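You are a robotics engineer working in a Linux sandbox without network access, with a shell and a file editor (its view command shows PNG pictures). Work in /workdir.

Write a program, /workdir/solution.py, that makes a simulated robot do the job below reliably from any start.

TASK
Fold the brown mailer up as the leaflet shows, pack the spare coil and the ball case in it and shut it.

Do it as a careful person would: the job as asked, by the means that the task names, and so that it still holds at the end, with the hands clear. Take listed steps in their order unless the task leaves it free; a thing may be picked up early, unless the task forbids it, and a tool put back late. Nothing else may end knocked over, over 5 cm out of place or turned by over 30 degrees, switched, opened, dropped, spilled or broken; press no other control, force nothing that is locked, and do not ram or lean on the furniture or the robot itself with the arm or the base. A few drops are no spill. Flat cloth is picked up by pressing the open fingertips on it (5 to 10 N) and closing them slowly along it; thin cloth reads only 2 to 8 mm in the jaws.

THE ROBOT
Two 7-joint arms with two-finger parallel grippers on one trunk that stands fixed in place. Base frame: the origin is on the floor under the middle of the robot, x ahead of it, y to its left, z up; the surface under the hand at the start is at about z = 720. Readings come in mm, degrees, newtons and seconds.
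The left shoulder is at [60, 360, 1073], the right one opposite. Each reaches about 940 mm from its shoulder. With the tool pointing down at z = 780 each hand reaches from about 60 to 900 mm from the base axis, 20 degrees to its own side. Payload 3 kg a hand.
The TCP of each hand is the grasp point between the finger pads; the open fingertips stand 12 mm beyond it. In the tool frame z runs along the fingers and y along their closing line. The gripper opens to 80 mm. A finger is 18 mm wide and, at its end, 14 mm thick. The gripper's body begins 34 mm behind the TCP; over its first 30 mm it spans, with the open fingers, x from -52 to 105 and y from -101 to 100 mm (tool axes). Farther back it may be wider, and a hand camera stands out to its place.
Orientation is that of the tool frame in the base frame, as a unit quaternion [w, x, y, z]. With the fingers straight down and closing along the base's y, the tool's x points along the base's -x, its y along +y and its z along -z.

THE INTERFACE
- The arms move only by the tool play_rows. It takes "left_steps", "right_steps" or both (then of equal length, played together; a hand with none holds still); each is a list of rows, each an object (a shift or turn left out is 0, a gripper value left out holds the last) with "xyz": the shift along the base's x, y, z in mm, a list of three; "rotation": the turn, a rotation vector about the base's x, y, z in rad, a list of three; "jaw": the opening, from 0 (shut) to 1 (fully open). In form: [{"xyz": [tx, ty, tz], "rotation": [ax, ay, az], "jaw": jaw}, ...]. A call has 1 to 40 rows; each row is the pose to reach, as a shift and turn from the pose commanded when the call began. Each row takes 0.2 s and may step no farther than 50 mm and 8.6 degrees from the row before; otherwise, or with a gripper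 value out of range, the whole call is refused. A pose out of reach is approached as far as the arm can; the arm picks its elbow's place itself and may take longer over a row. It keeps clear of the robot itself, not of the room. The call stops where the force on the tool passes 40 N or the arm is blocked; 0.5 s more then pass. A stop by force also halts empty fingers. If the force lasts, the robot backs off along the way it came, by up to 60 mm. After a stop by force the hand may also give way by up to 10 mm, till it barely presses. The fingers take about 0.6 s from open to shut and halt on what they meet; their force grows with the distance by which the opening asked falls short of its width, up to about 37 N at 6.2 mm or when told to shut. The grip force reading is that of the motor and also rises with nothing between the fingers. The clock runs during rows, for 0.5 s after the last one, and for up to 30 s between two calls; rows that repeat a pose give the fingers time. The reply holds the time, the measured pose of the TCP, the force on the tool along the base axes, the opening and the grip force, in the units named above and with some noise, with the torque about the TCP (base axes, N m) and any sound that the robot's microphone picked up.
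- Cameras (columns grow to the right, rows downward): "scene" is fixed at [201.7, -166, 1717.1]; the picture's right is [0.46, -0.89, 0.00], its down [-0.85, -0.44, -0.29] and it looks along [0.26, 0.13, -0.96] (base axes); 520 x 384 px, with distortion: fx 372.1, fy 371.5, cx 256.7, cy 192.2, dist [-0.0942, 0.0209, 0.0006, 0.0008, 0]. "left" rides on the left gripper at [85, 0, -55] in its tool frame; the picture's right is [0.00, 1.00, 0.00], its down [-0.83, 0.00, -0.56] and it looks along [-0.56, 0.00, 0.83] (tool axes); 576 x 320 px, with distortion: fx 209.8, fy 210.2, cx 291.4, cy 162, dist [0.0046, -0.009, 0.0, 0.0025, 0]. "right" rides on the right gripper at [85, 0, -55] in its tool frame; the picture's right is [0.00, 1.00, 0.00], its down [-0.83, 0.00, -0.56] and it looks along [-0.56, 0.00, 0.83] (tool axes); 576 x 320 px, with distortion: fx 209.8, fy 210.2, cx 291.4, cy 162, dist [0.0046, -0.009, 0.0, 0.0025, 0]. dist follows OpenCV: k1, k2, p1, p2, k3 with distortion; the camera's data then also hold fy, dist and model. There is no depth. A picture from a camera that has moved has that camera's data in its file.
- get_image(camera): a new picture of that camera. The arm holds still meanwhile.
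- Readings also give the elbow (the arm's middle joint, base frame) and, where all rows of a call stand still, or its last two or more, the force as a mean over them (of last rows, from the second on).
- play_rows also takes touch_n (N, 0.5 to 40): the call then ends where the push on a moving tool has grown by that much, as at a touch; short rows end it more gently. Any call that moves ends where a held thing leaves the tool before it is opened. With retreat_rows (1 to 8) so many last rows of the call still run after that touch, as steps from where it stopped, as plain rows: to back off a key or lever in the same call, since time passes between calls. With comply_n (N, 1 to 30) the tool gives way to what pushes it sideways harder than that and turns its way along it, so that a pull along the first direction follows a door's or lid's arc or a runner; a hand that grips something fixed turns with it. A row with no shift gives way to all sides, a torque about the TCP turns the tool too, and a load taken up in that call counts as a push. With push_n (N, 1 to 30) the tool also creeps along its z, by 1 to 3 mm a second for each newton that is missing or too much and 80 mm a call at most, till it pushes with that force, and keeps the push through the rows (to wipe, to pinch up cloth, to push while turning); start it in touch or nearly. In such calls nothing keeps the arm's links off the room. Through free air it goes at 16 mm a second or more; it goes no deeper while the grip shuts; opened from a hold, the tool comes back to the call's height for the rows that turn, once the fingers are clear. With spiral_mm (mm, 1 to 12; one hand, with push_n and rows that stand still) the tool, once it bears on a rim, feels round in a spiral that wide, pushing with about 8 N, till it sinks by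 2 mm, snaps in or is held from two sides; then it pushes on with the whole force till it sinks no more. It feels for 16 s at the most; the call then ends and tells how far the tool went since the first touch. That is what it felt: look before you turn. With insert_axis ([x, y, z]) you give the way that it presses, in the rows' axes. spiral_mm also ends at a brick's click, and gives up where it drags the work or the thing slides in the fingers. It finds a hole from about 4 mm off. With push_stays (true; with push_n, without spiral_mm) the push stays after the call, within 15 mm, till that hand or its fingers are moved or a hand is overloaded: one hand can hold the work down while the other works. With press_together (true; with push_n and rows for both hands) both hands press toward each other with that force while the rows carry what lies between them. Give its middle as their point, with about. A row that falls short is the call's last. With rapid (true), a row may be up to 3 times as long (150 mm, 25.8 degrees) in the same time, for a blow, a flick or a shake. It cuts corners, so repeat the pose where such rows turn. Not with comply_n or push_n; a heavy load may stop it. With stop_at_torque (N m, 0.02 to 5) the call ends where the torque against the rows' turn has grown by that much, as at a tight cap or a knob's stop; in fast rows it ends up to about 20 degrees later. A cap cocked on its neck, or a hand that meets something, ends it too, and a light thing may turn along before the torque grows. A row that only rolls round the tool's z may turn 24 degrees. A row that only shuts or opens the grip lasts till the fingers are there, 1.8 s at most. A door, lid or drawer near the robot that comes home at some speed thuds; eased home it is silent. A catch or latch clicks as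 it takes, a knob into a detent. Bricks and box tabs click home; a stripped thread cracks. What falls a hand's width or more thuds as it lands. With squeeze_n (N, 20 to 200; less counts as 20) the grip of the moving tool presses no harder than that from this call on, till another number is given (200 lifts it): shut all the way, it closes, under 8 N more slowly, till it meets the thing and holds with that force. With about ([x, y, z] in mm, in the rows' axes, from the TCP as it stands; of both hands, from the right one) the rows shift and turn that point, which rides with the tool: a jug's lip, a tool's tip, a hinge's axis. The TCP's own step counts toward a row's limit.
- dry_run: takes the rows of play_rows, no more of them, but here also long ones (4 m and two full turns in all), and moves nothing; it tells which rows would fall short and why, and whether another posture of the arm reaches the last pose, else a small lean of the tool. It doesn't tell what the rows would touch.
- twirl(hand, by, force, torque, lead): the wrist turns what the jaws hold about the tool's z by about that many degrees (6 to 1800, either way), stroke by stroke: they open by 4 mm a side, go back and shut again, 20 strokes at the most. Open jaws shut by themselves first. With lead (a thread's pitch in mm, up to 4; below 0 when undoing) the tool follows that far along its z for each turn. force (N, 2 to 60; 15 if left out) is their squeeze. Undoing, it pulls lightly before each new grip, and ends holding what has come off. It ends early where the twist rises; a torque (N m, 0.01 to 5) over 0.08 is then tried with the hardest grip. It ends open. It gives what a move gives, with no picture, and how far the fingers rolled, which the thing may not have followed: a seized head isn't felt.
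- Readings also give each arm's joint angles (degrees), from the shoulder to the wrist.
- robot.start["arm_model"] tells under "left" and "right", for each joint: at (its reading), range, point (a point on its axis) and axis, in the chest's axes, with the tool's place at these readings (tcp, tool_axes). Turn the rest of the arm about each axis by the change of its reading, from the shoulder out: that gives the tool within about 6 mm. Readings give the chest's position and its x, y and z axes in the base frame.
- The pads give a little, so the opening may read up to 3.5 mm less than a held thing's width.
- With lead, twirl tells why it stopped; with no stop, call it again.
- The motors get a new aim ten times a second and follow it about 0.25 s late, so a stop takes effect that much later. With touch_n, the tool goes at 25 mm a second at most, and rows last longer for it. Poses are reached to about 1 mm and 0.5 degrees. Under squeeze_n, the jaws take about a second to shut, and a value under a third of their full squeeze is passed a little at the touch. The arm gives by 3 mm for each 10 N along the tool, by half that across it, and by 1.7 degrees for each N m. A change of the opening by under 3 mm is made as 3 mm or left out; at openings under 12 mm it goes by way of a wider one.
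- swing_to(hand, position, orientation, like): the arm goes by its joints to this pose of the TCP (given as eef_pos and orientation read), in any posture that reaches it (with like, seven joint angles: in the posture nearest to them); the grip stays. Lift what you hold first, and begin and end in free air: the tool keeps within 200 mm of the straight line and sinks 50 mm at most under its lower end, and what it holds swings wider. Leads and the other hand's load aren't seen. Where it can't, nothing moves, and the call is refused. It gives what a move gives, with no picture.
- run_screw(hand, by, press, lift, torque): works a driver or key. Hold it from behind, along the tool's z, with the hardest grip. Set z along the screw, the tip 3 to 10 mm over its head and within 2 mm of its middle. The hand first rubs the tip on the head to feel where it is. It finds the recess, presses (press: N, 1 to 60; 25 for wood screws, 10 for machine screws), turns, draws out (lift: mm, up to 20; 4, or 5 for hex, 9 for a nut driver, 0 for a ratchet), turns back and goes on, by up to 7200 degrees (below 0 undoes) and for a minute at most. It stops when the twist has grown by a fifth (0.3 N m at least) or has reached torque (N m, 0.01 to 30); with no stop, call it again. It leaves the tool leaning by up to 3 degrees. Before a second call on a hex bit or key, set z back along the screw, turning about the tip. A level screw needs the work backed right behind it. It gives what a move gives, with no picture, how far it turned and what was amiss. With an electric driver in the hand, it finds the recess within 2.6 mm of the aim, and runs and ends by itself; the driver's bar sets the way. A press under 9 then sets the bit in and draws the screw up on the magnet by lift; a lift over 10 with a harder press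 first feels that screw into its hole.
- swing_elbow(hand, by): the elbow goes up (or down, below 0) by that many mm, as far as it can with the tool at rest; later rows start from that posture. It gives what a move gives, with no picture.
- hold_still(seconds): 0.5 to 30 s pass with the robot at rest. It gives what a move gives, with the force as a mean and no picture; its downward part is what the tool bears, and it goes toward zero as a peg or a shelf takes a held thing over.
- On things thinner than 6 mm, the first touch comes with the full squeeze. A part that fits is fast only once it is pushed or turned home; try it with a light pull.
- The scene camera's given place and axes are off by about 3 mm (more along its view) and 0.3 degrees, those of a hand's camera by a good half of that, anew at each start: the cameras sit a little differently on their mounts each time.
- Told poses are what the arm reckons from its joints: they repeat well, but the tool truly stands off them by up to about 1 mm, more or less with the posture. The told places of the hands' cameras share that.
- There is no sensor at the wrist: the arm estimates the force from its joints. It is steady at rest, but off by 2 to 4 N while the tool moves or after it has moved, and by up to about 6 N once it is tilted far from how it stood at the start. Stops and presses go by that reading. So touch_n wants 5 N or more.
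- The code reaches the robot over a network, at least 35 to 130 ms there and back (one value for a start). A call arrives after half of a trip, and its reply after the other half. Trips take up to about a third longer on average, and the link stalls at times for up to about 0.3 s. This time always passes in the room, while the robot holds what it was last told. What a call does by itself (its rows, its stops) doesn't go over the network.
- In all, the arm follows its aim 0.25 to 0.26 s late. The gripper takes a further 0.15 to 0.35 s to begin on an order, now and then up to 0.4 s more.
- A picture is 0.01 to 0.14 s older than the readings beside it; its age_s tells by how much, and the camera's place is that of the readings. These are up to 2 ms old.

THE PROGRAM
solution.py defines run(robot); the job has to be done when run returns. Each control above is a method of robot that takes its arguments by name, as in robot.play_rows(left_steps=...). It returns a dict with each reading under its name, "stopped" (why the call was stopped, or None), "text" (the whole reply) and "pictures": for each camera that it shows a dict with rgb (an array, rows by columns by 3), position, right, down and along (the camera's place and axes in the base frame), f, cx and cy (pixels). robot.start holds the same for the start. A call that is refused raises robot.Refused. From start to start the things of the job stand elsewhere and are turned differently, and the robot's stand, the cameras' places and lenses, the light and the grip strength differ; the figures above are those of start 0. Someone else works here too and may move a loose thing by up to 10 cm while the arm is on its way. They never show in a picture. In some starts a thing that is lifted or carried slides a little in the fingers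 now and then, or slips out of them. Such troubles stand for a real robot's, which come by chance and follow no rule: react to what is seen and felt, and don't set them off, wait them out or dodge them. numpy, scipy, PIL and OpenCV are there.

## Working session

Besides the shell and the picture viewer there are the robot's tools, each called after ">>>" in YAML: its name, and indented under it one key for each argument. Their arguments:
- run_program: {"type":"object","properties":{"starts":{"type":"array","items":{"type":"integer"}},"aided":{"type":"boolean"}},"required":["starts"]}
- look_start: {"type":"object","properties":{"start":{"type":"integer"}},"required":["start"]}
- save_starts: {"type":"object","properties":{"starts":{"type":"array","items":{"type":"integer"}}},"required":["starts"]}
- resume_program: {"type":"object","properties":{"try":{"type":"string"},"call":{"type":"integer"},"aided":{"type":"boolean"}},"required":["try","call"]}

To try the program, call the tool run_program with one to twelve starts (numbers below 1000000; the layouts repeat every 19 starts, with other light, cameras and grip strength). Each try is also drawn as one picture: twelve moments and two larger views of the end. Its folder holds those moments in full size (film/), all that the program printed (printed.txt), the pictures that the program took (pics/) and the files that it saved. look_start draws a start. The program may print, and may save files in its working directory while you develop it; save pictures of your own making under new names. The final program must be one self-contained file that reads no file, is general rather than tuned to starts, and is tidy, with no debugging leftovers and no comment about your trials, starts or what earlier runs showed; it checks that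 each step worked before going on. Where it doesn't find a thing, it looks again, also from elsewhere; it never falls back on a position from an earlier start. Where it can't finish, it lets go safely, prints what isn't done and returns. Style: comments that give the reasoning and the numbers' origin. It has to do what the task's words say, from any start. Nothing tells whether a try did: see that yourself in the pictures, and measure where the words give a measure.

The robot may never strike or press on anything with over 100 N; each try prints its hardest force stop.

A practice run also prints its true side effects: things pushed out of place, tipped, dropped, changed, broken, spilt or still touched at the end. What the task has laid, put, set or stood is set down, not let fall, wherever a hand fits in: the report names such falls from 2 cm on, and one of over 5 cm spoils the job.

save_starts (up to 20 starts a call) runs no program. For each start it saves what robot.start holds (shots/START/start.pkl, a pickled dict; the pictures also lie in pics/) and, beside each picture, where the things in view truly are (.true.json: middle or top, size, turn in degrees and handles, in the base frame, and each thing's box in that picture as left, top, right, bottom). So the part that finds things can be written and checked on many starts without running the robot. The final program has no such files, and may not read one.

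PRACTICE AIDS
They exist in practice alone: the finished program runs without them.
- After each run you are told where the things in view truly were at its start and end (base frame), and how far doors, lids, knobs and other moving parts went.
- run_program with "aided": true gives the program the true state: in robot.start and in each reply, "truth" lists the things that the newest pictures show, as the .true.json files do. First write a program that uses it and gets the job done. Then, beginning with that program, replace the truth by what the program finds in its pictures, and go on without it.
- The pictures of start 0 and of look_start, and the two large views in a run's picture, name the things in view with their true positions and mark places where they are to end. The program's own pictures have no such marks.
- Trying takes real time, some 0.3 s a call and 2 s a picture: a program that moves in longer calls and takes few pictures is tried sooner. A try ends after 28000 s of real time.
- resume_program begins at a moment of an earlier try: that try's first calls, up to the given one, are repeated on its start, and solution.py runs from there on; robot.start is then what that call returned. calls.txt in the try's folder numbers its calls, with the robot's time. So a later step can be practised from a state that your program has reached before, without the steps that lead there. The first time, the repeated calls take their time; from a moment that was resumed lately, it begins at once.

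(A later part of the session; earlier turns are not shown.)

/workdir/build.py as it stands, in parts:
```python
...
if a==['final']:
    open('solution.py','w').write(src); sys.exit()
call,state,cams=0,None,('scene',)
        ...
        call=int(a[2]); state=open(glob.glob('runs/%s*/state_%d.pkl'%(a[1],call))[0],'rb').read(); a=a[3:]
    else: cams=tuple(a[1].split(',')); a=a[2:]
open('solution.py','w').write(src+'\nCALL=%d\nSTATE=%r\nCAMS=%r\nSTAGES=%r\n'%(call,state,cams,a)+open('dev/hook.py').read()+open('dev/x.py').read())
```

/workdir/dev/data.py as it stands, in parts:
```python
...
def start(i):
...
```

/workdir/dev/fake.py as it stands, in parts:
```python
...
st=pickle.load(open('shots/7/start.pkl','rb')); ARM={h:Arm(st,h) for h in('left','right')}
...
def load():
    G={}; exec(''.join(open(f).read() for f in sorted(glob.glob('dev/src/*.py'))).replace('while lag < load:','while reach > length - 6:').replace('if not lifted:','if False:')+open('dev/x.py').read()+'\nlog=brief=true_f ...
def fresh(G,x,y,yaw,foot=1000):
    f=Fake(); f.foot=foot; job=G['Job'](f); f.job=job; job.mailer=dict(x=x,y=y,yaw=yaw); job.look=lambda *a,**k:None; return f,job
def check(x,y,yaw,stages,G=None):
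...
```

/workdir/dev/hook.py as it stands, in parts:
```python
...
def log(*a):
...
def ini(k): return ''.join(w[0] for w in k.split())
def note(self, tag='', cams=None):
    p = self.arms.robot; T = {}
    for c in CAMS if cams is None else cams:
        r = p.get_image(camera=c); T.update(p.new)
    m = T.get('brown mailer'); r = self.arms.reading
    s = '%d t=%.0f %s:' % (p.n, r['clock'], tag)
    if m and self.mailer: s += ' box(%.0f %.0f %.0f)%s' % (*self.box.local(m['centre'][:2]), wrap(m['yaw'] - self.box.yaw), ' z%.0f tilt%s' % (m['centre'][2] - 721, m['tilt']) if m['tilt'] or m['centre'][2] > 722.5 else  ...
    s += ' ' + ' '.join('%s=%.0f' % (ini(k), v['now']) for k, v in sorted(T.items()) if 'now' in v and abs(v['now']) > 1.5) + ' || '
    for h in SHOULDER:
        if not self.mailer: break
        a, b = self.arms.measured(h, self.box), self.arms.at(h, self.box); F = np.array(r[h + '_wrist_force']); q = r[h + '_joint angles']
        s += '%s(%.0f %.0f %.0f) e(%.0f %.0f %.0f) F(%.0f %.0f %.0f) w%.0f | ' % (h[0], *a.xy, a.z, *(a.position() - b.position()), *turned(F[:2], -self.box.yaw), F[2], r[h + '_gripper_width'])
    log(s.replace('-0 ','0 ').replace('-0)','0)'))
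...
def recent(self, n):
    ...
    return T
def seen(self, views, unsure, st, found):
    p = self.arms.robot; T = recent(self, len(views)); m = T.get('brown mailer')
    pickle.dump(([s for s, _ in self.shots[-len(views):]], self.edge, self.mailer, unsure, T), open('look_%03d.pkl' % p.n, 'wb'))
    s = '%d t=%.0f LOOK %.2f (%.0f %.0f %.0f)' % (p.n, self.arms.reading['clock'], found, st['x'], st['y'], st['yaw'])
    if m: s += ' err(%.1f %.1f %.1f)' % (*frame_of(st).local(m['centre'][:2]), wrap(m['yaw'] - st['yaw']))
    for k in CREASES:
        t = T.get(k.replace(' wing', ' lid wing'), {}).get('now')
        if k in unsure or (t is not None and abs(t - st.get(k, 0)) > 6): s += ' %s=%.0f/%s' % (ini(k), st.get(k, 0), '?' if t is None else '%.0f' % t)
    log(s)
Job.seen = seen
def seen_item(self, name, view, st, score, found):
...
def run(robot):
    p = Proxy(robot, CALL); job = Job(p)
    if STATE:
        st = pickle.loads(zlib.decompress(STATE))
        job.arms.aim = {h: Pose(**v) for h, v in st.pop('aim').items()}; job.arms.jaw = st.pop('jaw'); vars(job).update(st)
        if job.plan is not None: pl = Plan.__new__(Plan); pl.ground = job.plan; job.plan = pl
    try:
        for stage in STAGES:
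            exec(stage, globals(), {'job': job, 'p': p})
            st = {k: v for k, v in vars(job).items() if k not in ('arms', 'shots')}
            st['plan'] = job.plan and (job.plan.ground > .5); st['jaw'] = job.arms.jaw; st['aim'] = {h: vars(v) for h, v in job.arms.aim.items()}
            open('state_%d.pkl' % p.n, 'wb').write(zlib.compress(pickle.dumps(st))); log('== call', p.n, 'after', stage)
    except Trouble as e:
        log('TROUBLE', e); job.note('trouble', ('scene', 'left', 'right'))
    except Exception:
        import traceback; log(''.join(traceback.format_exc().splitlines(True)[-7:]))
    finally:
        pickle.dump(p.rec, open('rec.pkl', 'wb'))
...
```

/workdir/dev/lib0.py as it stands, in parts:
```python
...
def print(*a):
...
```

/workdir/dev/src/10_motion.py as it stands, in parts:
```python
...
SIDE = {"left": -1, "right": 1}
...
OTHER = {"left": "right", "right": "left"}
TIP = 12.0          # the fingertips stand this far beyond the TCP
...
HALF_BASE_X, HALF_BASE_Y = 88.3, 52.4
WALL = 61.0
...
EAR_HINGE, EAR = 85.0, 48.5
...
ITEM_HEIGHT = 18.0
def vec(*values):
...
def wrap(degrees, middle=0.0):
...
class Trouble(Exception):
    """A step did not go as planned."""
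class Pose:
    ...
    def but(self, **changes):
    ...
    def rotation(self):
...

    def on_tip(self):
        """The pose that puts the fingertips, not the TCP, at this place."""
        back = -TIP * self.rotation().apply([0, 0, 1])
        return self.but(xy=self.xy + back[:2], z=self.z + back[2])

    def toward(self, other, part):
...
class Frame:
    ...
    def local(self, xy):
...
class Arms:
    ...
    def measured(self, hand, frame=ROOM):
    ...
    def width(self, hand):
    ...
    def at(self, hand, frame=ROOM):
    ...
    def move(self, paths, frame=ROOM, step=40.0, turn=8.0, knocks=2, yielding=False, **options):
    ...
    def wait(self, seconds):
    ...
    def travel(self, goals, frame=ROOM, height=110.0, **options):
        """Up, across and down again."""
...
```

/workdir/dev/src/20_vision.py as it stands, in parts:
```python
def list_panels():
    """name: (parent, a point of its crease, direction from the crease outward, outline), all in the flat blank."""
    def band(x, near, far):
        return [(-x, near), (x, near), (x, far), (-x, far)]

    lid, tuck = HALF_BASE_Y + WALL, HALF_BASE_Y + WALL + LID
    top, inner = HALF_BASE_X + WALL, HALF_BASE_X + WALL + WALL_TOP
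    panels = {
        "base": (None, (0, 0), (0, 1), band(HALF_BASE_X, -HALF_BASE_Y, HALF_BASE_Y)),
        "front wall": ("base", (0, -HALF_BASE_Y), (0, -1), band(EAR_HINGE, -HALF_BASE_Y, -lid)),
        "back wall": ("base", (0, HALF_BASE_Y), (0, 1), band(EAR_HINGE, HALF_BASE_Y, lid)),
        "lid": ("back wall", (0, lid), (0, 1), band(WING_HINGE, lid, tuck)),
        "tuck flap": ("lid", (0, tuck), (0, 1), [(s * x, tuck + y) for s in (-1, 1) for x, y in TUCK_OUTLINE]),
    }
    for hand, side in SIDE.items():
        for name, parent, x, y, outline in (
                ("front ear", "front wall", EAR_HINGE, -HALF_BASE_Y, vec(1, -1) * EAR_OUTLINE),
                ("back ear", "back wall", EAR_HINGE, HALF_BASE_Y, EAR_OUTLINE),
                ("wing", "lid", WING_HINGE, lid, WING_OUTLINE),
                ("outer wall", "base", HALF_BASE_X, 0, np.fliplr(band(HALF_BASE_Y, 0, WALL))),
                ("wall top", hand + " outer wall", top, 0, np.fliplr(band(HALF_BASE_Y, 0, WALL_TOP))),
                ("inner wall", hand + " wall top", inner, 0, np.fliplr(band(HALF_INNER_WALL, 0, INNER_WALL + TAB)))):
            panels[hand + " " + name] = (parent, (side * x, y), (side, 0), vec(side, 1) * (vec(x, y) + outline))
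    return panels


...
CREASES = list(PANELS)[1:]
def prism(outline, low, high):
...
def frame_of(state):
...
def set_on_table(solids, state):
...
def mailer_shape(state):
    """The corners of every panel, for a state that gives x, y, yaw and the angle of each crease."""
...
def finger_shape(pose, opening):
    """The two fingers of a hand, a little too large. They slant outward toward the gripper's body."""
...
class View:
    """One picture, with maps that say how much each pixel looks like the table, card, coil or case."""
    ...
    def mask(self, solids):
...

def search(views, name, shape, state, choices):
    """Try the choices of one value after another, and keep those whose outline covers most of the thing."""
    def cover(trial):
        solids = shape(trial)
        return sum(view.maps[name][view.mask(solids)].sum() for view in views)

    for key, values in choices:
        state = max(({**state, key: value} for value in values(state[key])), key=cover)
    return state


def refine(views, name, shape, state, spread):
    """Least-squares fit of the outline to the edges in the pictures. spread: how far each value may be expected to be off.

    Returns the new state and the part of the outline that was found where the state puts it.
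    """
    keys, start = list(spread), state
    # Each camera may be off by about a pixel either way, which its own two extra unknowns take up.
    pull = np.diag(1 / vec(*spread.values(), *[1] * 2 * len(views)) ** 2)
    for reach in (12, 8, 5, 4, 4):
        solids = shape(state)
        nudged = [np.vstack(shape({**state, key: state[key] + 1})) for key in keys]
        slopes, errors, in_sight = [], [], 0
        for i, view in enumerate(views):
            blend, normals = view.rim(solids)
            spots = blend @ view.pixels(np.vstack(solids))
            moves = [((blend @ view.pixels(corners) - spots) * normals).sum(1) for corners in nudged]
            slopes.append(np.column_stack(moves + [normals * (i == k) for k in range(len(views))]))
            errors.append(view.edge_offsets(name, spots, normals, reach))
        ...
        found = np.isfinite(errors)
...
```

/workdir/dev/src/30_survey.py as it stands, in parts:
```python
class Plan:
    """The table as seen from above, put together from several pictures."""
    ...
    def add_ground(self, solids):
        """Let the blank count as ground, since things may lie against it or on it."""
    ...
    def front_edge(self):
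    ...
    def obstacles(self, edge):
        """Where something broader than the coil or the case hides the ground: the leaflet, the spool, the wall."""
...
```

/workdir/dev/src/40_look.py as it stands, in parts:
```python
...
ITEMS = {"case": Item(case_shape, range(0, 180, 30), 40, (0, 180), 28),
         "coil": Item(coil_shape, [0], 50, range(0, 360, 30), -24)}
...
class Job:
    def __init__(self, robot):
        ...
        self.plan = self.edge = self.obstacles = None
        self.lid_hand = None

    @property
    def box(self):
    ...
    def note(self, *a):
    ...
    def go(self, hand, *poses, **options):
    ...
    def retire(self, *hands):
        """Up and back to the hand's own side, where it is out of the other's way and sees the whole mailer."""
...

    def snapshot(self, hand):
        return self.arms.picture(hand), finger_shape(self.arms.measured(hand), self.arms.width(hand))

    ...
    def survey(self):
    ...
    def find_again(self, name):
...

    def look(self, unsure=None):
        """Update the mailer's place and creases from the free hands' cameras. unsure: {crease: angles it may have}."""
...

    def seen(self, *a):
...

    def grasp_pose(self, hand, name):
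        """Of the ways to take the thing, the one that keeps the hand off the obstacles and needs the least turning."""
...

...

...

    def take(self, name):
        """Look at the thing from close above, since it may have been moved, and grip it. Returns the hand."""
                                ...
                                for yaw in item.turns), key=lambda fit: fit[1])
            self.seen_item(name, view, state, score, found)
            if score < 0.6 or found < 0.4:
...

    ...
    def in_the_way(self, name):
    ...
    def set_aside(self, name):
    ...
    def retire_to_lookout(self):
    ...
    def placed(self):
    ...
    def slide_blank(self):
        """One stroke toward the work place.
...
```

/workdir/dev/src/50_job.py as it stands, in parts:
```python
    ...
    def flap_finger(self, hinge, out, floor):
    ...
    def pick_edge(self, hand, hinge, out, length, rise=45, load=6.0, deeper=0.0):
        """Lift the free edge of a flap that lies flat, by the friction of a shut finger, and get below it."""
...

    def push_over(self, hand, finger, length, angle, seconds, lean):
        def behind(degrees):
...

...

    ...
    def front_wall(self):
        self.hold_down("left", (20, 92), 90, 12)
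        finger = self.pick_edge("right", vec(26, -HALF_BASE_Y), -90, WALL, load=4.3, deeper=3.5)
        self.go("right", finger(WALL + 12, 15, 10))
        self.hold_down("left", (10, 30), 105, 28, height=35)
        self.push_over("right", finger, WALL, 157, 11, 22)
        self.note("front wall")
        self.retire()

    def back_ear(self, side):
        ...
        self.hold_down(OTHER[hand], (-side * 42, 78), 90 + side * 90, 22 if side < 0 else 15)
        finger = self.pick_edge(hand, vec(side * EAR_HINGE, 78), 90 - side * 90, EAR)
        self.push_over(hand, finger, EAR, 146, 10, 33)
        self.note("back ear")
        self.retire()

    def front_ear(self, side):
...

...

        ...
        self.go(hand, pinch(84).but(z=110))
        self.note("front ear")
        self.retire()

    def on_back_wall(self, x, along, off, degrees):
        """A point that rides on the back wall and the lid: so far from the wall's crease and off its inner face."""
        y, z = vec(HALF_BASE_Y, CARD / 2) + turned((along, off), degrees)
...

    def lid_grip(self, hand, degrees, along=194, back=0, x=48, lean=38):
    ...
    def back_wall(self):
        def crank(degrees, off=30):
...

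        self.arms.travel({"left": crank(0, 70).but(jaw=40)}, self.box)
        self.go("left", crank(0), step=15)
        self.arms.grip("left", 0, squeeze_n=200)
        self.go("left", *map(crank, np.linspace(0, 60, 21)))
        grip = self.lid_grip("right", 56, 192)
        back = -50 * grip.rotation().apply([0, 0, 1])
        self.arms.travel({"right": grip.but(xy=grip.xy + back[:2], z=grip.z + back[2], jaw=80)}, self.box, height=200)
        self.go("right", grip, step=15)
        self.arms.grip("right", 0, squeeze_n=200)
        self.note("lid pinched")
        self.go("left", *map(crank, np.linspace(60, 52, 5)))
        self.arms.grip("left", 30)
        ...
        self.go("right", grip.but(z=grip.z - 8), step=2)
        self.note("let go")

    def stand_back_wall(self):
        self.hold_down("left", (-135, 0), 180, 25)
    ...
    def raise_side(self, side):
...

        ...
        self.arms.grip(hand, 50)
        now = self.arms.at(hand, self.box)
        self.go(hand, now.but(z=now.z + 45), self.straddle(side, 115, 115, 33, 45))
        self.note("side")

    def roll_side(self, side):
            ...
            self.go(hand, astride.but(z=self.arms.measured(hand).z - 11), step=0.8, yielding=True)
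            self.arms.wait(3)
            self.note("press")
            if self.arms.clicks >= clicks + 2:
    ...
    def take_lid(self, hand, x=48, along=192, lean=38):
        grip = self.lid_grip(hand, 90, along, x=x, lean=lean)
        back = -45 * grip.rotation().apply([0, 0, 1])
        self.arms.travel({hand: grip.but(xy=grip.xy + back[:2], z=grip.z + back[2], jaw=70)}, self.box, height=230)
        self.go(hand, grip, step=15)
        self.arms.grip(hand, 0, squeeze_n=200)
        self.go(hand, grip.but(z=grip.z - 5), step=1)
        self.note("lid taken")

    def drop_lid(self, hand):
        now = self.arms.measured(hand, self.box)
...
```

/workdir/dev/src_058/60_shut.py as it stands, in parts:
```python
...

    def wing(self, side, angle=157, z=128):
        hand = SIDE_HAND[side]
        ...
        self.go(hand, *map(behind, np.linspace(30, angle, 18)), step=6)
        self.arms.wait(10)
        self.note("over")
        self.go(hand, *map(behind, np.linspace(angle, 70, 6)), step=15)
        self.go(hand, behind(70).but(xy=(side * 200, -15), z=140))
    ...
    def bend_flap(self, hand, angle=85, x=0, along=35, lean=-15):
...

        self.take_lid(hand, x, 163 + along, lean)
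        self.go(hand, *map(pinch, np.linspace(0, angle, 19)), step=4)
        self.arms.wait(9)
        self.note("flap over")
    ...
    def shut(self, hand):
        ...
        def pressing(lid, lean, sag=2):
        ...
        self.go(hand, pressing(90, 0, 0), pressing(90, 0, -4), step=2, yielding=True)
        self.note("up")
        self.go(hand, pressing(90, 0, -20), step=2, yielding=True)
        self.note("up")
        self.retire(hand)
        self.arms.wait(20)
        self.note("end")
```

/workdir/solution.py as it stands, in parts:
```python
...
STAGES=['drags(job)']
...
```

```bash
cd /workdir && python3 - <<'E'
import re
p='dev/src/20_vision.py'; s=open(p).read()
a=s.index('def search('); b=s.index('def refine(')
s=s[:a]+'''def search(views, state, guesses, stride):
    """Of the guessed creases and of nearby places, those with which the mailer's outline covers the most card."""
    def cover(trial):
        solids = mailer_shape(trial)
        return sum(view.maps["card"][view.mask(solids)].sum() for view in views)

    for size in (2 * stride, stride):
        state = max(({**state, **guess} for guess in guesses), key=cover, default=state)
        for key, step in (("x", 5), ("y", 5), ("yaw", 2)):
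            state = max(({**state, key: state[key] + k * step * size} for k in (0, -1, 1, -2, 2)), key=cover)
    return max(({**state, **guess} for guess in guesses), key=cover, default=state)


'''+s[b:]
open(p,'w').write(s)

p='dev/src/10_motion.py'; s=open(p).read()
s=s.replace('''    def on_tip(self):
        """The pose that puts the fingertips, not the TCP, at this place."""
        back = -TIP * self.rotation().apply([0, 0, 1])
        return self.but(xy=self.xy + back[:2], z=self.z + back[2])
''','''    def backed(self, distance):
        """The pose drawn back along the fingers."""
        back = -distance * self.rotation().apply([0, 0, 1])
        return self.but(xy=self.xy + back[:2], z=self.z + back[2])

    def on_tip(self):
        """The pose that puts the fingertips, not the TCP, at this place."""
        return self.backed(TIP)
''')
open(p,'w').write(s)

p='dev/src/40_look.py'; s=open(p).read()
for n in ('note','seen','seen_item'):
    s=s.replace('    def %s(self, *a):\n        pass\n\n'%n,'')
a=s.index('    def look('); b=s.index('    def grasp_pose(')
s=s[:a]+'''    def look(self, guesses=()):
        """Update the mailer's place and creases from the free hands' cameras. guesses: how it may have been folded."""
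        views = [View(*self.snapshot(hand), self.edge) for hand in SIDE if hand != self.lid_hand]
        spread = {"x": 20, "y": 20, "yaw": 10, **{name: 3 for name in CREASES if name in self.mailer}}
        spread.update({name: 8 for guess in guesses for name in guess})
        for stride in (1, 5):
            state, found = refine(views, "card", mailer_shape, search(views, self.mailer, guesses, stride), spread)
            self.seen(views, guesses, state, found)
            if found > 0.6:
                self.mailer = state
                return
        raise Trouble("the mailer does not look as it should")

'''+s[b:]
s=s.replace("        self.lid_hand = None\n","        self.lid_hand = None\n        self.retries = 0\n")
s=s.replace('''    def snapshot(self, hand):''','''    def back_off(self):
        """Let go of the card, draw the fingers out the way they point, and retire. A hand that holds the lid stays."""
        hands = [hand for hand in SIDE if hand != self.lid_hand]
        for hand in hands:
            now = self.arms.measured(hand)
            if now.z < 300:
                jaw = min(self.arms.width(hand) + 20, 80)
                self.arms.move({hand: [now.backed(3), now.backed(3).but(jaw=jaw), now.backed(45)]}, step=8, yielding=True)
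        self.retire(*hands)

    def snapshot(self, hand):''')
open(p,'w').write(s)

p='dev/src/50_job.py'; s=open(p).read()
s=s.replace('''        while lag < load:
            reach -=''','''        load, deeper = load + 0.6 * self.retries, deeper + self.retries
        while lag < load:
            reach -=''')
s=s.replace('''        finger = self.pick_edge("right", vec(26, -HALF_BASE_Y), -90, WALL, load=4.3, deeper=3.5)
        self.go("right", finger(WALL + 12, 15, 10))
''','''        finger = self.get_under("right", "front wall", vec(26, -HALF_BASE_Y), -90, WALL, load=4.3, deeper=3.5)
        self.go("right", finger(WALL + 12, 15, 10))
''').replace('''self.pick_edge(hand, vec(side * EAR_HINGE, 78), 90 - side * 90, EAR)''','''self.get_under(hand, hand + " back ear", vec(side * EAR_HINGE, 78), 90 - side * 90, EAR)''')
s=s.replace('''    def push_over(''','''    def get_under(self, hand, crease, hinge, out, length, **options):
        """Bring a finger before the flap's edge, and the edge off the table unless it is already."""
        if self.mailer.get(crease, 0) < 15:
            return self.pick_edge(hand, hinge, out, length, **options)
        finger = self.flap_finger(hinge, out, TIP)
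        self.arms.travel({hand: finger(length + 12, 10).but(jaw=0)}, self.box)
        return finger

    def push_over(''')
s=s.replace('''        self.arms.travel({"left": crank(0, 70).but(jaw=40)}, self.box)
        self.go("left", crank(0), step=15)
        self.arms.grip("left", 0, squeeze_n=200)
        self.go("left", *map(crank, np.linspace(0, 60, 21)))
        grip = self.lid_grip("right", 56, 192)
        back = -50 * grip.rotation().apply([0, 0, 1])
        self.arms.travel({"right": grip.but(xy=grip.xy + back[:2], z=grip.z + back[2], jaw=80)}, self.box, height=200)
''','''        start = self.mailer.get("back wall", 0)
        self.arms.travel({"left": crank(start, 70).but(jaw=40)}, self.box)
        self.go("left", crank(start), step=15)
        self.arms.grip("left", 0, squeeze_n=200)
        self.go("left", *map(crank, np.linspace(start, 60, 21)))
        grip = self.lid_grip("right", 56, 192)
        self.arms.travel({"right": grip.backed(50).but(jaw=80)}, self.box, height=200)
''').replace('''        self.arms.grip("right", 0, squeeze_n=200)
        self.note("lid pinched")''','''        self.arms.grip("right", 0, squeeze_n=200)
        self.lid_hand = "right"
        self.note("lid pinched")''').replace('''        self.note("let go")
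''','''        self.note("let go")
        self.retire("left")
''')
s=s.replace('''        back = -45 * grip.rotation().apply([0, 0, 1])
        self.arms.travel({hand: grip.but(xy=grip.xy + back[:2], z=grip.z + back[2], jaw=70)}, self.box, height=230)
        self.go(hand, grip, step=15)
        self.arms.grip(hand, 0, squeeze_n=200)
''','''        self.arms.travel({hand: grip.backed(45).but(jaw=70)}, self.box, height=230)
        self.go(hand, grip, step=15)
        self.arms.grip(hand, 0, squeeze_n=200)
        self.lid_hand = hand
''')
a=s.index('    def drop_lid(')
s=s[:a]+'''    def drop_lid(self):
        hand, self.lid_hand = self.lid_hand, None
        now = self.arms.measured(hand, self.box)
        self.go(hand, now, step=2)
        self.arms.grip(hand, 50)
        self.go(hand, now.backed(50), step=15)
        self.retire(hand)
'''
open(p,'w').write(s)

p='dev/src/60_shut.py'; s=open(p).read()
a=s.index('    def wing(')
s='''
    def pack(self, name):
        hand = self.take(name)
        side, now = SIDE[hand], self.arms.at(hand, self.box)
        place = Pose((ITEMS[name].x, -2), 22.5, -90, (0, -6)).on_tip()
        low = now.but(z=now.z + 24)
        beside = place.but(xy=(side * 260, -15), z=low.z)
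        self.go(hand, low, low.but(xy=(side * max(side * low.xy[0], 260), low.xy[1])), low.but(xy=beside.xy), beside, step=25)
        self.go(hand, beside.but(xy=(side * 160, -15)), beside.but(xy=(side * 145, -15), z=95), place.but(z=95), step=25)
        self.go(hand, place, step=8)
        self.note("low")
        self.arms.grip(hand, self.arms.width(hand) + 7)
        self.go(hand, place.but(z=100))

    def is_packed(self, name):
        """Look into the box from above, and say whether the thing's colour shows on its floor."""
        self.arms.travel({"left": Pose((0, -25), 190, -90, jaw=80)}, self.box, 190)
        view = View(*self.snapshot("left"), self.edge)
        floor = view.mask(set_on_table([prism(((-78, -48), (78, -48), (78, 48), (-78, 48)), 0, ITEM_HEIGHT)], self.mailer))
        share = view.maps[name][floor].sum() / view.mask(ITEMS[name].shape(self.mailer)).sum()
        self.seen_packed(name, share)
        self.retire("left")
        return share > 0.4

'''+s[a:]
s=s.replace('''        now = self.arms.at(hand, self.box)
        back = -50 * now.rotation().apply([0, 0, 1])
        self.go(hand, now.but(xy=now.xy + back[:2], z=now.z + back[2]), step=15)
''','''        self.go(hand, self.arms.at(hand, self.box).backed(50), step=15)
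''').replace('''        self.take_lid(hand, x, 163 + along, lean)
''','''        self.take_lid(hand, x, 163 + along, lean)
        self.lid_hand = None
''')
s=s.replace('''        self.arms.wait(10)
        self.note("dwell")
''','''        self.arms.wait(3)
''').replace('''        self.note("up")
        self.go(hand, pressing(90, 0, -20), step=2, yielding=True)
        self.note("up")
        self.retire(hand)
        self.arms.wait(20)
        self.note("end")''','''        self.go(hand, pressing(90, 0, -20), step=2, yielding=True)
        self.retire(hand)''')
open(p,'w').write(s)
E
cat > dev/src/70_flow.py <<'E'

    def attempts(self, count=3):
        """Count the tries of a step, and give up after the last."""
        for self.retries in range(count):
            yield
        raise Trouble("it did not work in %d tries" % count)

    def dare(self, action, *arguments):
        """Carry out a move. If it goes wrong, get the hands clear, so that a look can tell what came of it."""
        try:
            action(*arguments)
        except Trouble as trouble:
            print("Trouble: %s." % trouble)
            self.note("trouble: %s" % trouble)
            self.back_off()

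    def fold(self, crease, least, angles, action, *arguments):
        """Repeat the action till the crease is seen to rest at the least angle or more. angles: where it may come to rest."""
        for _ in self.attempts():
            self.dare(action, *arguments)
            self.look([{crease: angle} for angle in angles])
            if self.mailer[crease] >= least:
                return

    def lay_out(self):
        self.survey()
        for _ in self.attempts(8):
            blocking = [name for name in ITEMS if self.in_the_way(name)]
            try:
                if blocking:
                    self.set_aside(blocking[0])
                elif not self.placed():
                    self.slide_blank()
                self.retire_to_lookout()
                self.look()
            except Trouble as trouble:
                print("Trouble: %s." % trouble)
                self.note("trouble: %s" % trouble)
                self.back_off()
                self.survey()
            if self.placed() and not any(map(self.in_the_way, ITEMS)):
                return

    def loosen_sides(self):
        for hand, side in SIDE.items():
            self.fold(hand + " inner wall", 15, range(0, 50, 7), self.loosen_side, side)

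    def raise_front(self):
        self.fold("front wall", 70, range(0, 101, 10), self.front_wall)

    def turn_ears_in(self):
        for hand, side in SIDE.items():
            self.fold(hand + " back ear", 65, range(0, 101, 10), self.back_ear, side)
        for hand, side in SIDE.items():
            self.fold(hand + " front ear", 55, (80, 40, 20, 0, -20), self.front_ear, side)

    def raise_back(self):
        for _ in self.attempts():
            self.dare(self.back_wall)
            self.look([{"back wall": angle} for angle in range(0, 70, 5)])
            if self.lid_hand:
                self.dare(self.stand_back_wall)
                self.look([{"back wall": angle} for angle in range(0, 101, 5)])
                if self.mailer["back wall"] > 78:
                    return
                self.drop_lid()
                self.look([{"back wall": angle} for angle in range(0, 101, 5)])

    def hold_lid(self, hand, *grip):
        """Have this hand, or none, steady the box by its lid."""
        if self.lid_hand not in (None, hand):
            self.drop_lid()
            self.look()
        if self.lid_hand != hand:
            self.take_lid(hand, *grip)
            self.look()

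    def lock_side(self, hand):
        creases = [hand + name for name in (" outer wall", " wall top", " inner wall")]
        outcomes = [dict(zip(creases, angles)) for angles in
                    ((90, 85, 95), (70, 70, 90), (55, 55, 75), (50, 20, 60), (25, 10, 55), (0, 0, 55), (0, 0, 28))]

        def raise_and_roll():
            if self.mailer.get(creases[0], 0) < 20:
                self.raise_side(SIDE[hand])
            self.roll_side(SIDE[hand])

        self.hold_lid(OTHER[hand])
        clicks = self.arms.clicks
        for _ in self.attempts():
            self.dare(raise_and_roll)
            self.look(outcomes)
            if self.arms.clicks > clicks and self.mailer[creases[0]] > 80:
                return

    def put_in(self, name):
        self.hold_lid(None)
        for _ in self.attempts(4):
            self.dare(self.pack, name)
            self.retire()
            self.look()
            if self.is_packed(name):
                return
            self.find_again(name)

    def turn_wings_in(self):
        for hand, side in SIDE.items():
            self.hold_lid(OTHER[hand], 30, 198)
            self.fold(hand + " wing", 80, range(0, 101, 10), self.wing, side)
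        self.hold_lid(None)

    def shut_lid(self):
        self.fold("tuck flap", 30, range(0, 71, 10), self.bend_flap, "left")
        outcomes = [{"lid": 90, "tuck flap": 90}] + [{"lid": lid, "tuck flap": flap} for lid in range(0, 80, 15) for flap in (45, 65)]
        for _ in self.attempts():
            self.dare(self.shut, "left")
            self.arms.wait(5)
            self.look(outcomes)
            if self.mailer["lid"] > 84 and self.mailer["tuck flap"] > 80:
                return

    def steps(self):
        return [("lay the blank out between the arms", self.lay_out),
                ("loosen the side walls", self.loosen_sides),
                ("raise the front wall", self.raise_front),
                ("turn the ears in", self.turn_ears_in),
                ("raise the back wall", self.raise_back),
                ("roll the left wall over and lock it", lambda: self.lock_side("left")),
                ("roll the right wall over and lock it", lambda: self.lock_side("right")),
                ("pack the ball case", lambda: self.put_in("case")),
                ("pack the spare coil", lambda: self.put_in("coil")),
                ("turn the lid's wings in", self.turn_wings_in),
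                ("shut the lid and tuck its flap in", self.shut_lid)]


def run(robot):
    job = Job(robot)
    steps = job.steps()
    for number, (name, step) in enumerate(steps):
        try:
            step()
        except (Trouble, robot.Refused) as trouble:
            print("Could not %s: %s." % (name, trouble))
            print("Not done: %s." % "; ".join(name for name, _ in steps[number:]))
            return
    print("The mailer is folded, packed and shut.")
E
python3 - <<'E'
p='/workdir/dev/hook.py'; s=open(p).read()
a=s.index('def seen(self, views'); b=s.index('Job.seen = seen')
s=s[:a]+'''def seen(self, views, guesses, st, found):
    p = self.arms.robot; T = recent(self, len(views)); m = T.get('brown mailer'); unsure = {k for g in guesses for k in g}
    pickle.dump(([s for s, _ in self.shots[-len(views):]], self.edge, self.mailer, guesses, T), open('look_%03d.pkl' % p.n, 'wb'))
    s = '%d t=%.0f LOOK %.2f (%.0f %.0f %.0f)' % (p.n, self.arms.reading['clock'], found, st['x'], st['y'], st['yaw'])
    if m: s += ' err(%.1f %.1f %.1f)' % (*frame_of(st).local(m['centre'][:2]), wrap(m['yaw'] - st['yaw']))
    for k in CREASES:
        t = T.get(k.replace(' wing', ' lid wing'), {}).get('now')
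        if k in unsure or (t is not None and abs(t - st.get(k, 0)) > 8): s += ' %s=%.0f/%s' % (ini(k), st.get(k, 0), '?' if t is None else '%.0f' % t)
    log(s)
def seen_packed(self, name, share):
    p = self.arms.robot; m = recent(self, 1).get({'coil': 'spare coil', 'case': 'ball case'}[name])
    pickle.dump((self.shots[-1], self.edge, self.mailer, name), open('packed_%03d.pkl' % p.n, 'wb'))
    log(p.n, 'PACKED %s %.2f' % (name, share), m and np.r_[self.box.local(m['centre'][:2]), m['centre'][2] - 720, m['tilt'] or 0])
Job.seen_packed = seen_packed
'''+s[b:]
s=s.replace('''        for stage in STAGES:
            exec(stage, globals(), {'job': job, 'p': p})''','''        for stage in [x for s in STAGES for x in (range(*[int(v) for v in s.split(':')]) if s[0].isdigit() else [s])]:
            if isinstance(stage, int): job.steps()[stage][1]()
            else: exec(stage, globals(), {'job': job, 'p': p})''')
s=s.replace("    s += ' ' + ' '.join('%s=%.0f' % (ini(k), v['now']) for k, v in sorted(T.items()) if 'now' in v and abs(v['now']) > 1.5) + ' || '",
"""    old = vars(self).setdefault('noted', {}); new = {k: v['now'] for k, v in sorted(T.items()) if 'now' in v and abs(v['now'] - old.get(k, 0)) > 2.5}; old.update(new)
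    s += ' ' + ' '.join('%s=%.0f' % (ini(k), v) for k, v in new.items()) + ' || '""")
s=s.replace("        if not self.mailer: break\n","        if not self.mailer or self.arms.aim[h].z > 300: continue\n")
open(p,'w').write(s)
p='/workdir/build.py'; s=open(p).read()
s=s.replace("    open('solution.py','w').write(src); sys.exit()","    import re; open('solution.py','w').write(re.sub(r'(?m)^ +self\\.(note|seen|seen_item|seen_packed)\\(.*\\n','',src)); sys.exit()")
s=s.replace("cams=tuple(a[1].split(','))","cams=tuple(filter(None,a[1].split(',')))")
open(p,'w').write(s)
p='/workdir/dev/fake.py'; s=open(p).read()
s=s.replace("job.look=lambda *a,**k:None;","job.look=job.note=lambda *a,**k:None;")
open(p,'w').write(s)
E
sed -i '/^def prep0/,$d' dev/x.py
python3 dev/fake.py 385,450,600 20 -95 'job.loosen_side(-1)' 'job.loosen_side(1)' 'job.front_wall()' 'job.back_ear(-1)' 'job.back_ear(1)' 'job.front_ear(-1)' 'job.front_ear(1)' 'job.back_wall()' 'job.mailer["x"]-=28;job.stand_back_wall()' 'job.raise_side(-1)' 'job.roll_side(-1)' 'job.hold_lid("left")' 'job.raise_side(1)' 'job.roll_side(1)' 'job.hold_lid("right",30,198)' 'job.wing(-1)' 'job.hold_lid("left",30,198)' 'job.wing(1)' 'job.hold_lid(None)' 'job.bend_flap("left")' 'job.shut("left")'
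```

```text
base x 385
loosen_side(-1)        gap(77,hub/hub,9) lim(5,rq4,12) elb(-372,12) wall-406 leaf(174,palm,5) q3 17 t33
loosen_side(1)         gap(70,hub/hub,20) lim(5,rq4,23) elb(-381,23) wall-414 leaf(184,palm,14) q3 21 t33
front_wall()           gap(-19,hub/cam,26) lim(-16,rq7,38) elb(-489,40) wall-540 leaf(90,cam,25) q3 57 t64
back_ear(-1)           gap(27,hub/hub,48) lim(5,rq4,54) elb(-374,54) wall-408 leaf(117,palm,44) q3 143 t52
back_ear(1)            gap(30,hub/hub,62) lim(5,rq4,68) elb(-466,68) wall-506 leaf(120,palm,56) q3 147 t50
front_ear(-1)          gap(38,palm/hub,77) lim(-12,lq7,71) elb(-362,78) wall-397 leaf(178,palm,70) q3 58 t35
front_ear(1)           gap(34,hub/palm,87) lim(-39,rq7,81) elb(-358,79) wall-396 leaf(156,palm,80) q3 72 t35
back_wall()            gap(103,cam/fing,96) lim(10,lq4,98) elb(-359,89) wall-397 leaf(71,cam,90) q3 129 t28
mailer["x"]-=28;stand_ gap(107,hub/hub,108) lim(4,lq4,108) elb(-304,106) wall-315 leaf(101,palm,101) q3 14 t26
raise_side(-1)         gap(12,l7/cam,112) lim(6,lq4,115) elb(-302,109) wall-303 leaf(262,cam,109) q3 102 t26
roll_side(-1)          gap(40,palm/fing,133) lim(-45,lq1,122) elb(-302,116) wall-303 leaf(254,fing,122) q3 177 t80
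hold_lid("left")       gap(177,hub/hub,135) lim(1,rq4,138) elb(-359,139) wall-398 leaf(260,palm,142) q3 31 t14
raise_side(1)          gap(13,palm/l7,146) lim(-3,rq4,149) elb(-510,149) wall-555 leaf(260,palm,143) q3 97 t26
roll_side(1)           gap(48,fing/palm,167) lim(-81,rq1,168) elb(-506,150) wall-551 leaf(260,palm,150) q3 226 t80
hold_lid("right",30,19 gap(158,hub/hub,174) lim(4,lq4,172) elb(-363,173) wall-398 leaf(260,palm,169) q3 14 t14
wing(-1)               gap(35,palm/palm,179) lim(2,lq4,182) elb(-293,177) wall-295 leaf(216,palm,177) q3 18 t33
hold_lid("left",30,198 gap(159,hub/hub,183) lim(1,rq4,186) elb(-368,186) wall-398 leaf(265,palm,190) q3 18 t14
wing(1)                gap(35,palm/palm,193) lim(-10,rq5,193) elb(-398,191) wall-470 leaf(253,palm,191) q3 26 t31
hold_lid(None)         gap(174,hub/hub,197) lim(4,lq4,200) elb(-352,197) wall-389 leaf(265,palm,197) q3 14 t9
bend_flap("left")      gap(32,l7/hub,201) lim(4,lq4,210) elb(-352,201) wall-389 leaf(278,palm,204) q3 37 t31
shut("left")           gap(69,hub/hub,211) lim(4,lq4,221) elb(-352,211) wall-389 leaf(198,palm,212) q3 25 t28
base x 450
loosen_side(-1)        gap(69,hub/hub,9) lim(15,rq4,12) elb(-375,12) wall-415 leaf(174,palm,5) q3 13 t32
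loosen_side(1)         gap(70,hub/hub,20) lim(15,rq4,23) elb(-364,23) wall-403 leaf(184,palm,14) q3 14 t32
front_wall()           gap(-4,hub/cam,26) lim(11,rq7,38) elb(-472,40) wall-530 leaf(90,cam,25) q3 58 t63
back_ear(-1)           gap(11,hub/hub,48) lim(15,rq4,54) elb(-373,54) wall-414 leaf(117,palm,44) q3 55 t52
back_ear(1)            gap(23,hub/hub,62) lim(18,rq4,68) elb(-445,68) wall-488 leaf(120,palm,56) q3 77 t52
front_ear(-1)          gap(40,palm/hub,77) lim(4,lq7,71) elb(-371,78) wall-411 leaf(178,palm,70) q3 44 t37
front_ear(1)           gap(34,hub/palm,87) lim(-17,rq7,81) elb(-358,79) wall-396 leaf(156,palm,80) q3 54 t37
back_wall()            gap(103,cam/fing,96) lim(14,lq6,92) elb(-358,89) wall-396 leaf(71,cam,90) q3 55 t28
mailer["x"]-=28;stand_ gap(108,hub/cam,108) lim(15,lq4,108) elb(-295,105) wall-320 leaf(101,palm,101) q3 13 t24
raise_side(-1)         gap(12,l7/cam,112) lim(17,lq4,109) elb(-294,109) wall-303 leaf(262,cam,109) q3 51 t26
roll_side(-1)          gap(-4,hub/palm,120) lim(16,lq4,134) elb(-294,116) wall-303 leaf(254,fing,122) q3 130 t80
hold_lid("left")       gap(173,hub/hub,135) lim(11,rq4,138) elb(-359,139) wall-397 leaf(260,palm,142) q3 22 t14
raise_side(1)          gap(13,palm/l7,146) lim(14,rq4,143) elb(-359,143) wall-397 leaf(260,palm,143) q3 48 t26
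roll_side(1)           gap(37,palm/hub,155) lim(6,rq1,168) elb(-320,150) wall-349 leaf(260,palm,150) q3 139 t80
hold_lid("right",30,19 gap(155,hub/hub,174) lim(15,lq4,172) elb(-359,169) wall-397 leaf(260,palm,169) q3 4 t12
wing(-1)               gap(35,palm/palm,179) lim(13,lq4,182) elb(-280,177) wall-289 leaf(216,palm,177) q3 13 t30
hold_lid("left",30,198 gap(156,hub/hub,183) lim(10,rq4,186) elb(-360,186) wall-397 leaf(265,palm,190) q3 8 t12
wing(1)                gap(35,palm/palm,193) lim(2,rq5,193) elb(-376,191) wall-470 leaf(253,palm,191) q3 21 t30
hold_lid(None)         gap(179,hub/hub,197) lim(15,lq4,200) elb(-358,197) wall-396 leaf(265,palm,197) q3 9 t6
bend_flap("left")      gap(51,l7/hub,201) lim(14,lq4,209) elb(-358,201) wall-396 leaf(278,palm,204) q3 26 t30
shut("left")           gap(95,hub/cam,212) lim(15,lq4,221) elb(-358,211) wall-396 leaf(198,palm,212) q3 41 t28
base x 600
loosen_side(-1)        gap(74,hub/hub,9) lim(42,rq4,12) elb(-342,12) wall-381 leaf(174,palm,5) q3 13 t30
loosen_side(1)         gap(59,hub/hub,20) lim(42,rq4,23) elb(-344,23) wall-383 leaf(184,palm,14) q3 13 t34
front_wall()           gap(-21,plate/l7,31) lim(28,lq2,25) elb(-344,40) wall-383 leaf(90,cam,25) q3 29 t63
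back_ear(-1)           gap(12,hub/hub,48) lim(42,rq4,54) elb(-345,54) wall-384 leaf(117,palm,44) q3 29 t50
back_ear(1)            gap(20,hub/hub,62) lim(42,rq4,68) elb(-387,68) wall-441 leaf(120,palm,56) q3 38 t50
front_ear(-1)          gap(72,palm/hub,77) lim(30,lq7,71) elb(-344,78) wall-384 leaf(178,palm,70) q3 21 t37
front_ear(1)           gap(53,hub/palm,87) lim(12,rq7,81) elb(-344,88) wall-381 leaf(156,palm,80) q3 25 t37
back_wall()            gap(103,cam/fing,96) lim(-9,rq4,93) elb(-342,89) wall-399 leaf(78,cam,92) q3 34 ERR41 t28
mailer["x"]-=28;stand_ gap(120,hub/cam,106) lim(27,rq2,103) elb(-369,106) wall-424 leaf(101,palm,101) q3 48 t26
raise_side(-1)         gap(12,l7/cam,112) lim(42,lq4,109) elb(-369,109) wall-410 leaf(262,cam,109) q3 28 t26
roll_side(-1)          gap(29,hub/palm,117) lim(42,lq4,134) elb(-369,116) wall-410 leaf(254,fing,122) q3 30 t80
hold_lid("left")       gap(208,hub/hub,135) lim(36,rq4,138) elb(-380,137) wall-422 leaf(260,palm,142) q3 52 t14
raise_side(1)          gap(13,palm/l7,146) lim(37,rq4,143) elb(-348,143) wall-386 leaf(260,palm,143) q3 24 t26
roll_side(1)           gap(48,fing/palm,167) lim(36,rq4,168) elb(-373,168) wall-415 leaf(260,palm,150) q3 33 t80
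hold_lid("right",30,19 gap(180,hub/hub,174) lim(42,lq4,172) elb(-348,169) wall-386 leaf(260,palm,169) q3 12 t14
wing(-1)               gap(35,palm/palm,179) lim(40,lq4,182) elb(-279,177) wall-305 leaf(216,palm,177) q3 10 t32
hold_lid("left",30,198 gap(182,hub/hub,183) lim(36,rq4,186) elb(-356,186) wall-396 leaf(265,palm,190) q3 12 t14
wing(1)                gap(35,palm/palm,193) lim(28,rq5,193) elb(-355,196) wall-470 leaf(253,palm,191) q3 10 t32
hold_lid(None)         gap(207,hub/cam,197) lim(42,lq4,200) elb(-348,197) wall-386 leaf(265,palm,197) q3 12 t8
bend_flap("left")      gap(62,hub/hub,201) lim(37,lq4,209) elb(-348,201) wall-386 leaf(278,palm,204) q3 19 t30
shut("left")           gap(101,hub/cam,214) lim(-84,lq4,221) elb(-348,211) wall-386 leaf(198,palm,212) q3 10 ERR3 t27
```

```bash
cd /workdir && cat > /tmp/f.py <<'E'
import sys; sys.path.insert(0,'dev'); from data import *
globals().update(src()); np.set_printoptions(precision=0,suppress=True,linewidth=200)
FI={h:finger_shape(Pose((520, -SIDE[h] * 250), 330, -SIDE[h] * 90, (0, SIDE[h] * 15)),80) for h in SIDE}
for i in (0,1,3,4,5,9,12,17,7,16):
    P,_,_=pickle.load(open(f'snaps/survey_{i}.pkl','rb')); s,T=start(i)
    class R: start=s
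    A=Arms(R); pics=[(P[h],FI[h]) for h in SIDE]+[(s['pictures'][h],finger_shape(A.aim[h],80)) for h in SIDE]
    edge=Plan([View(*p) for p in pics]).front_edge(); V=[View(*p,edge) for p in pics]; pl=Plan(V); m=T['brown mailer']
    pl.add_ground(mailer_shape(dict(x=m['centre'][0],y=m['centre'][1],yaw=m['yaw']))); O=pl.obstacles(edge)
    print(i,edge,[int(pl.X[O&(abs(pl.Y-y)<10)].min(initial=9999)) for y in range(-300,351,50)], T.get('leaflet') and {k:T['leaflet'][k] for k in ('size','centre')})
E
python3 /tmp/f.py
```

```text
0 250 [950, 745, 700, 700, 705, 715, 720, 725, 730, 735, 940, 940, 940, 940] {'size': [420.0, 193.0, 265.0], 'centre': [806.0, -38.0, 853.0]}
1 300 [1000, 1005, 760, 760, 760, 765, 770, 775, 780, 785, 790, 1000, 1000, 1000] {'size': [420.0, 193.0, 265.0], 'centre': [861.0, 2.0, 853.0]}
3 250 [950, 950, 950, 950, 710, 710, 710, 715, 720, 720, 725, 730, 945, 945] {'size': [420.0, 193.0, 265.0], 'centre': [808.0, 69.0, 853.0]}
4 300 [995, 1000, 785, 785, 785, 785, 785, 785, 785, 785, 1000, 1000, 1000, 1000] None
5 255 [945, 945, 945, 735, 735, 730, 730, 730, 725, 725, 725, 725, 950, 950] {'size': [420.0, 193.0, 265.0], 'centre': [820.0, 39.0, 853.0]}
9 250 [950, 950, 950, 725, 725, 725, 730, 735, 735, 740, 740, 950, 950, 950] None
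12 250 [955, 955, 730, 730, 730, 730, 730, 735, 735, 735, 950, 945, 945, 945] None
17 250 [945, 950, 950, 680, 680, 680, 685, 690, 695, 700, 705, 945, 940, 940] None
7 350 [1050, 1050, 1050, 840, 840, 840, 845, 845, 845, 845, 845, 845, 1050, 1060] None
16 450 [1100, 885, 885, 890, 895, 905, 910, 920, 925, 1130, 1130, 9999, 9999, 9999] None
```

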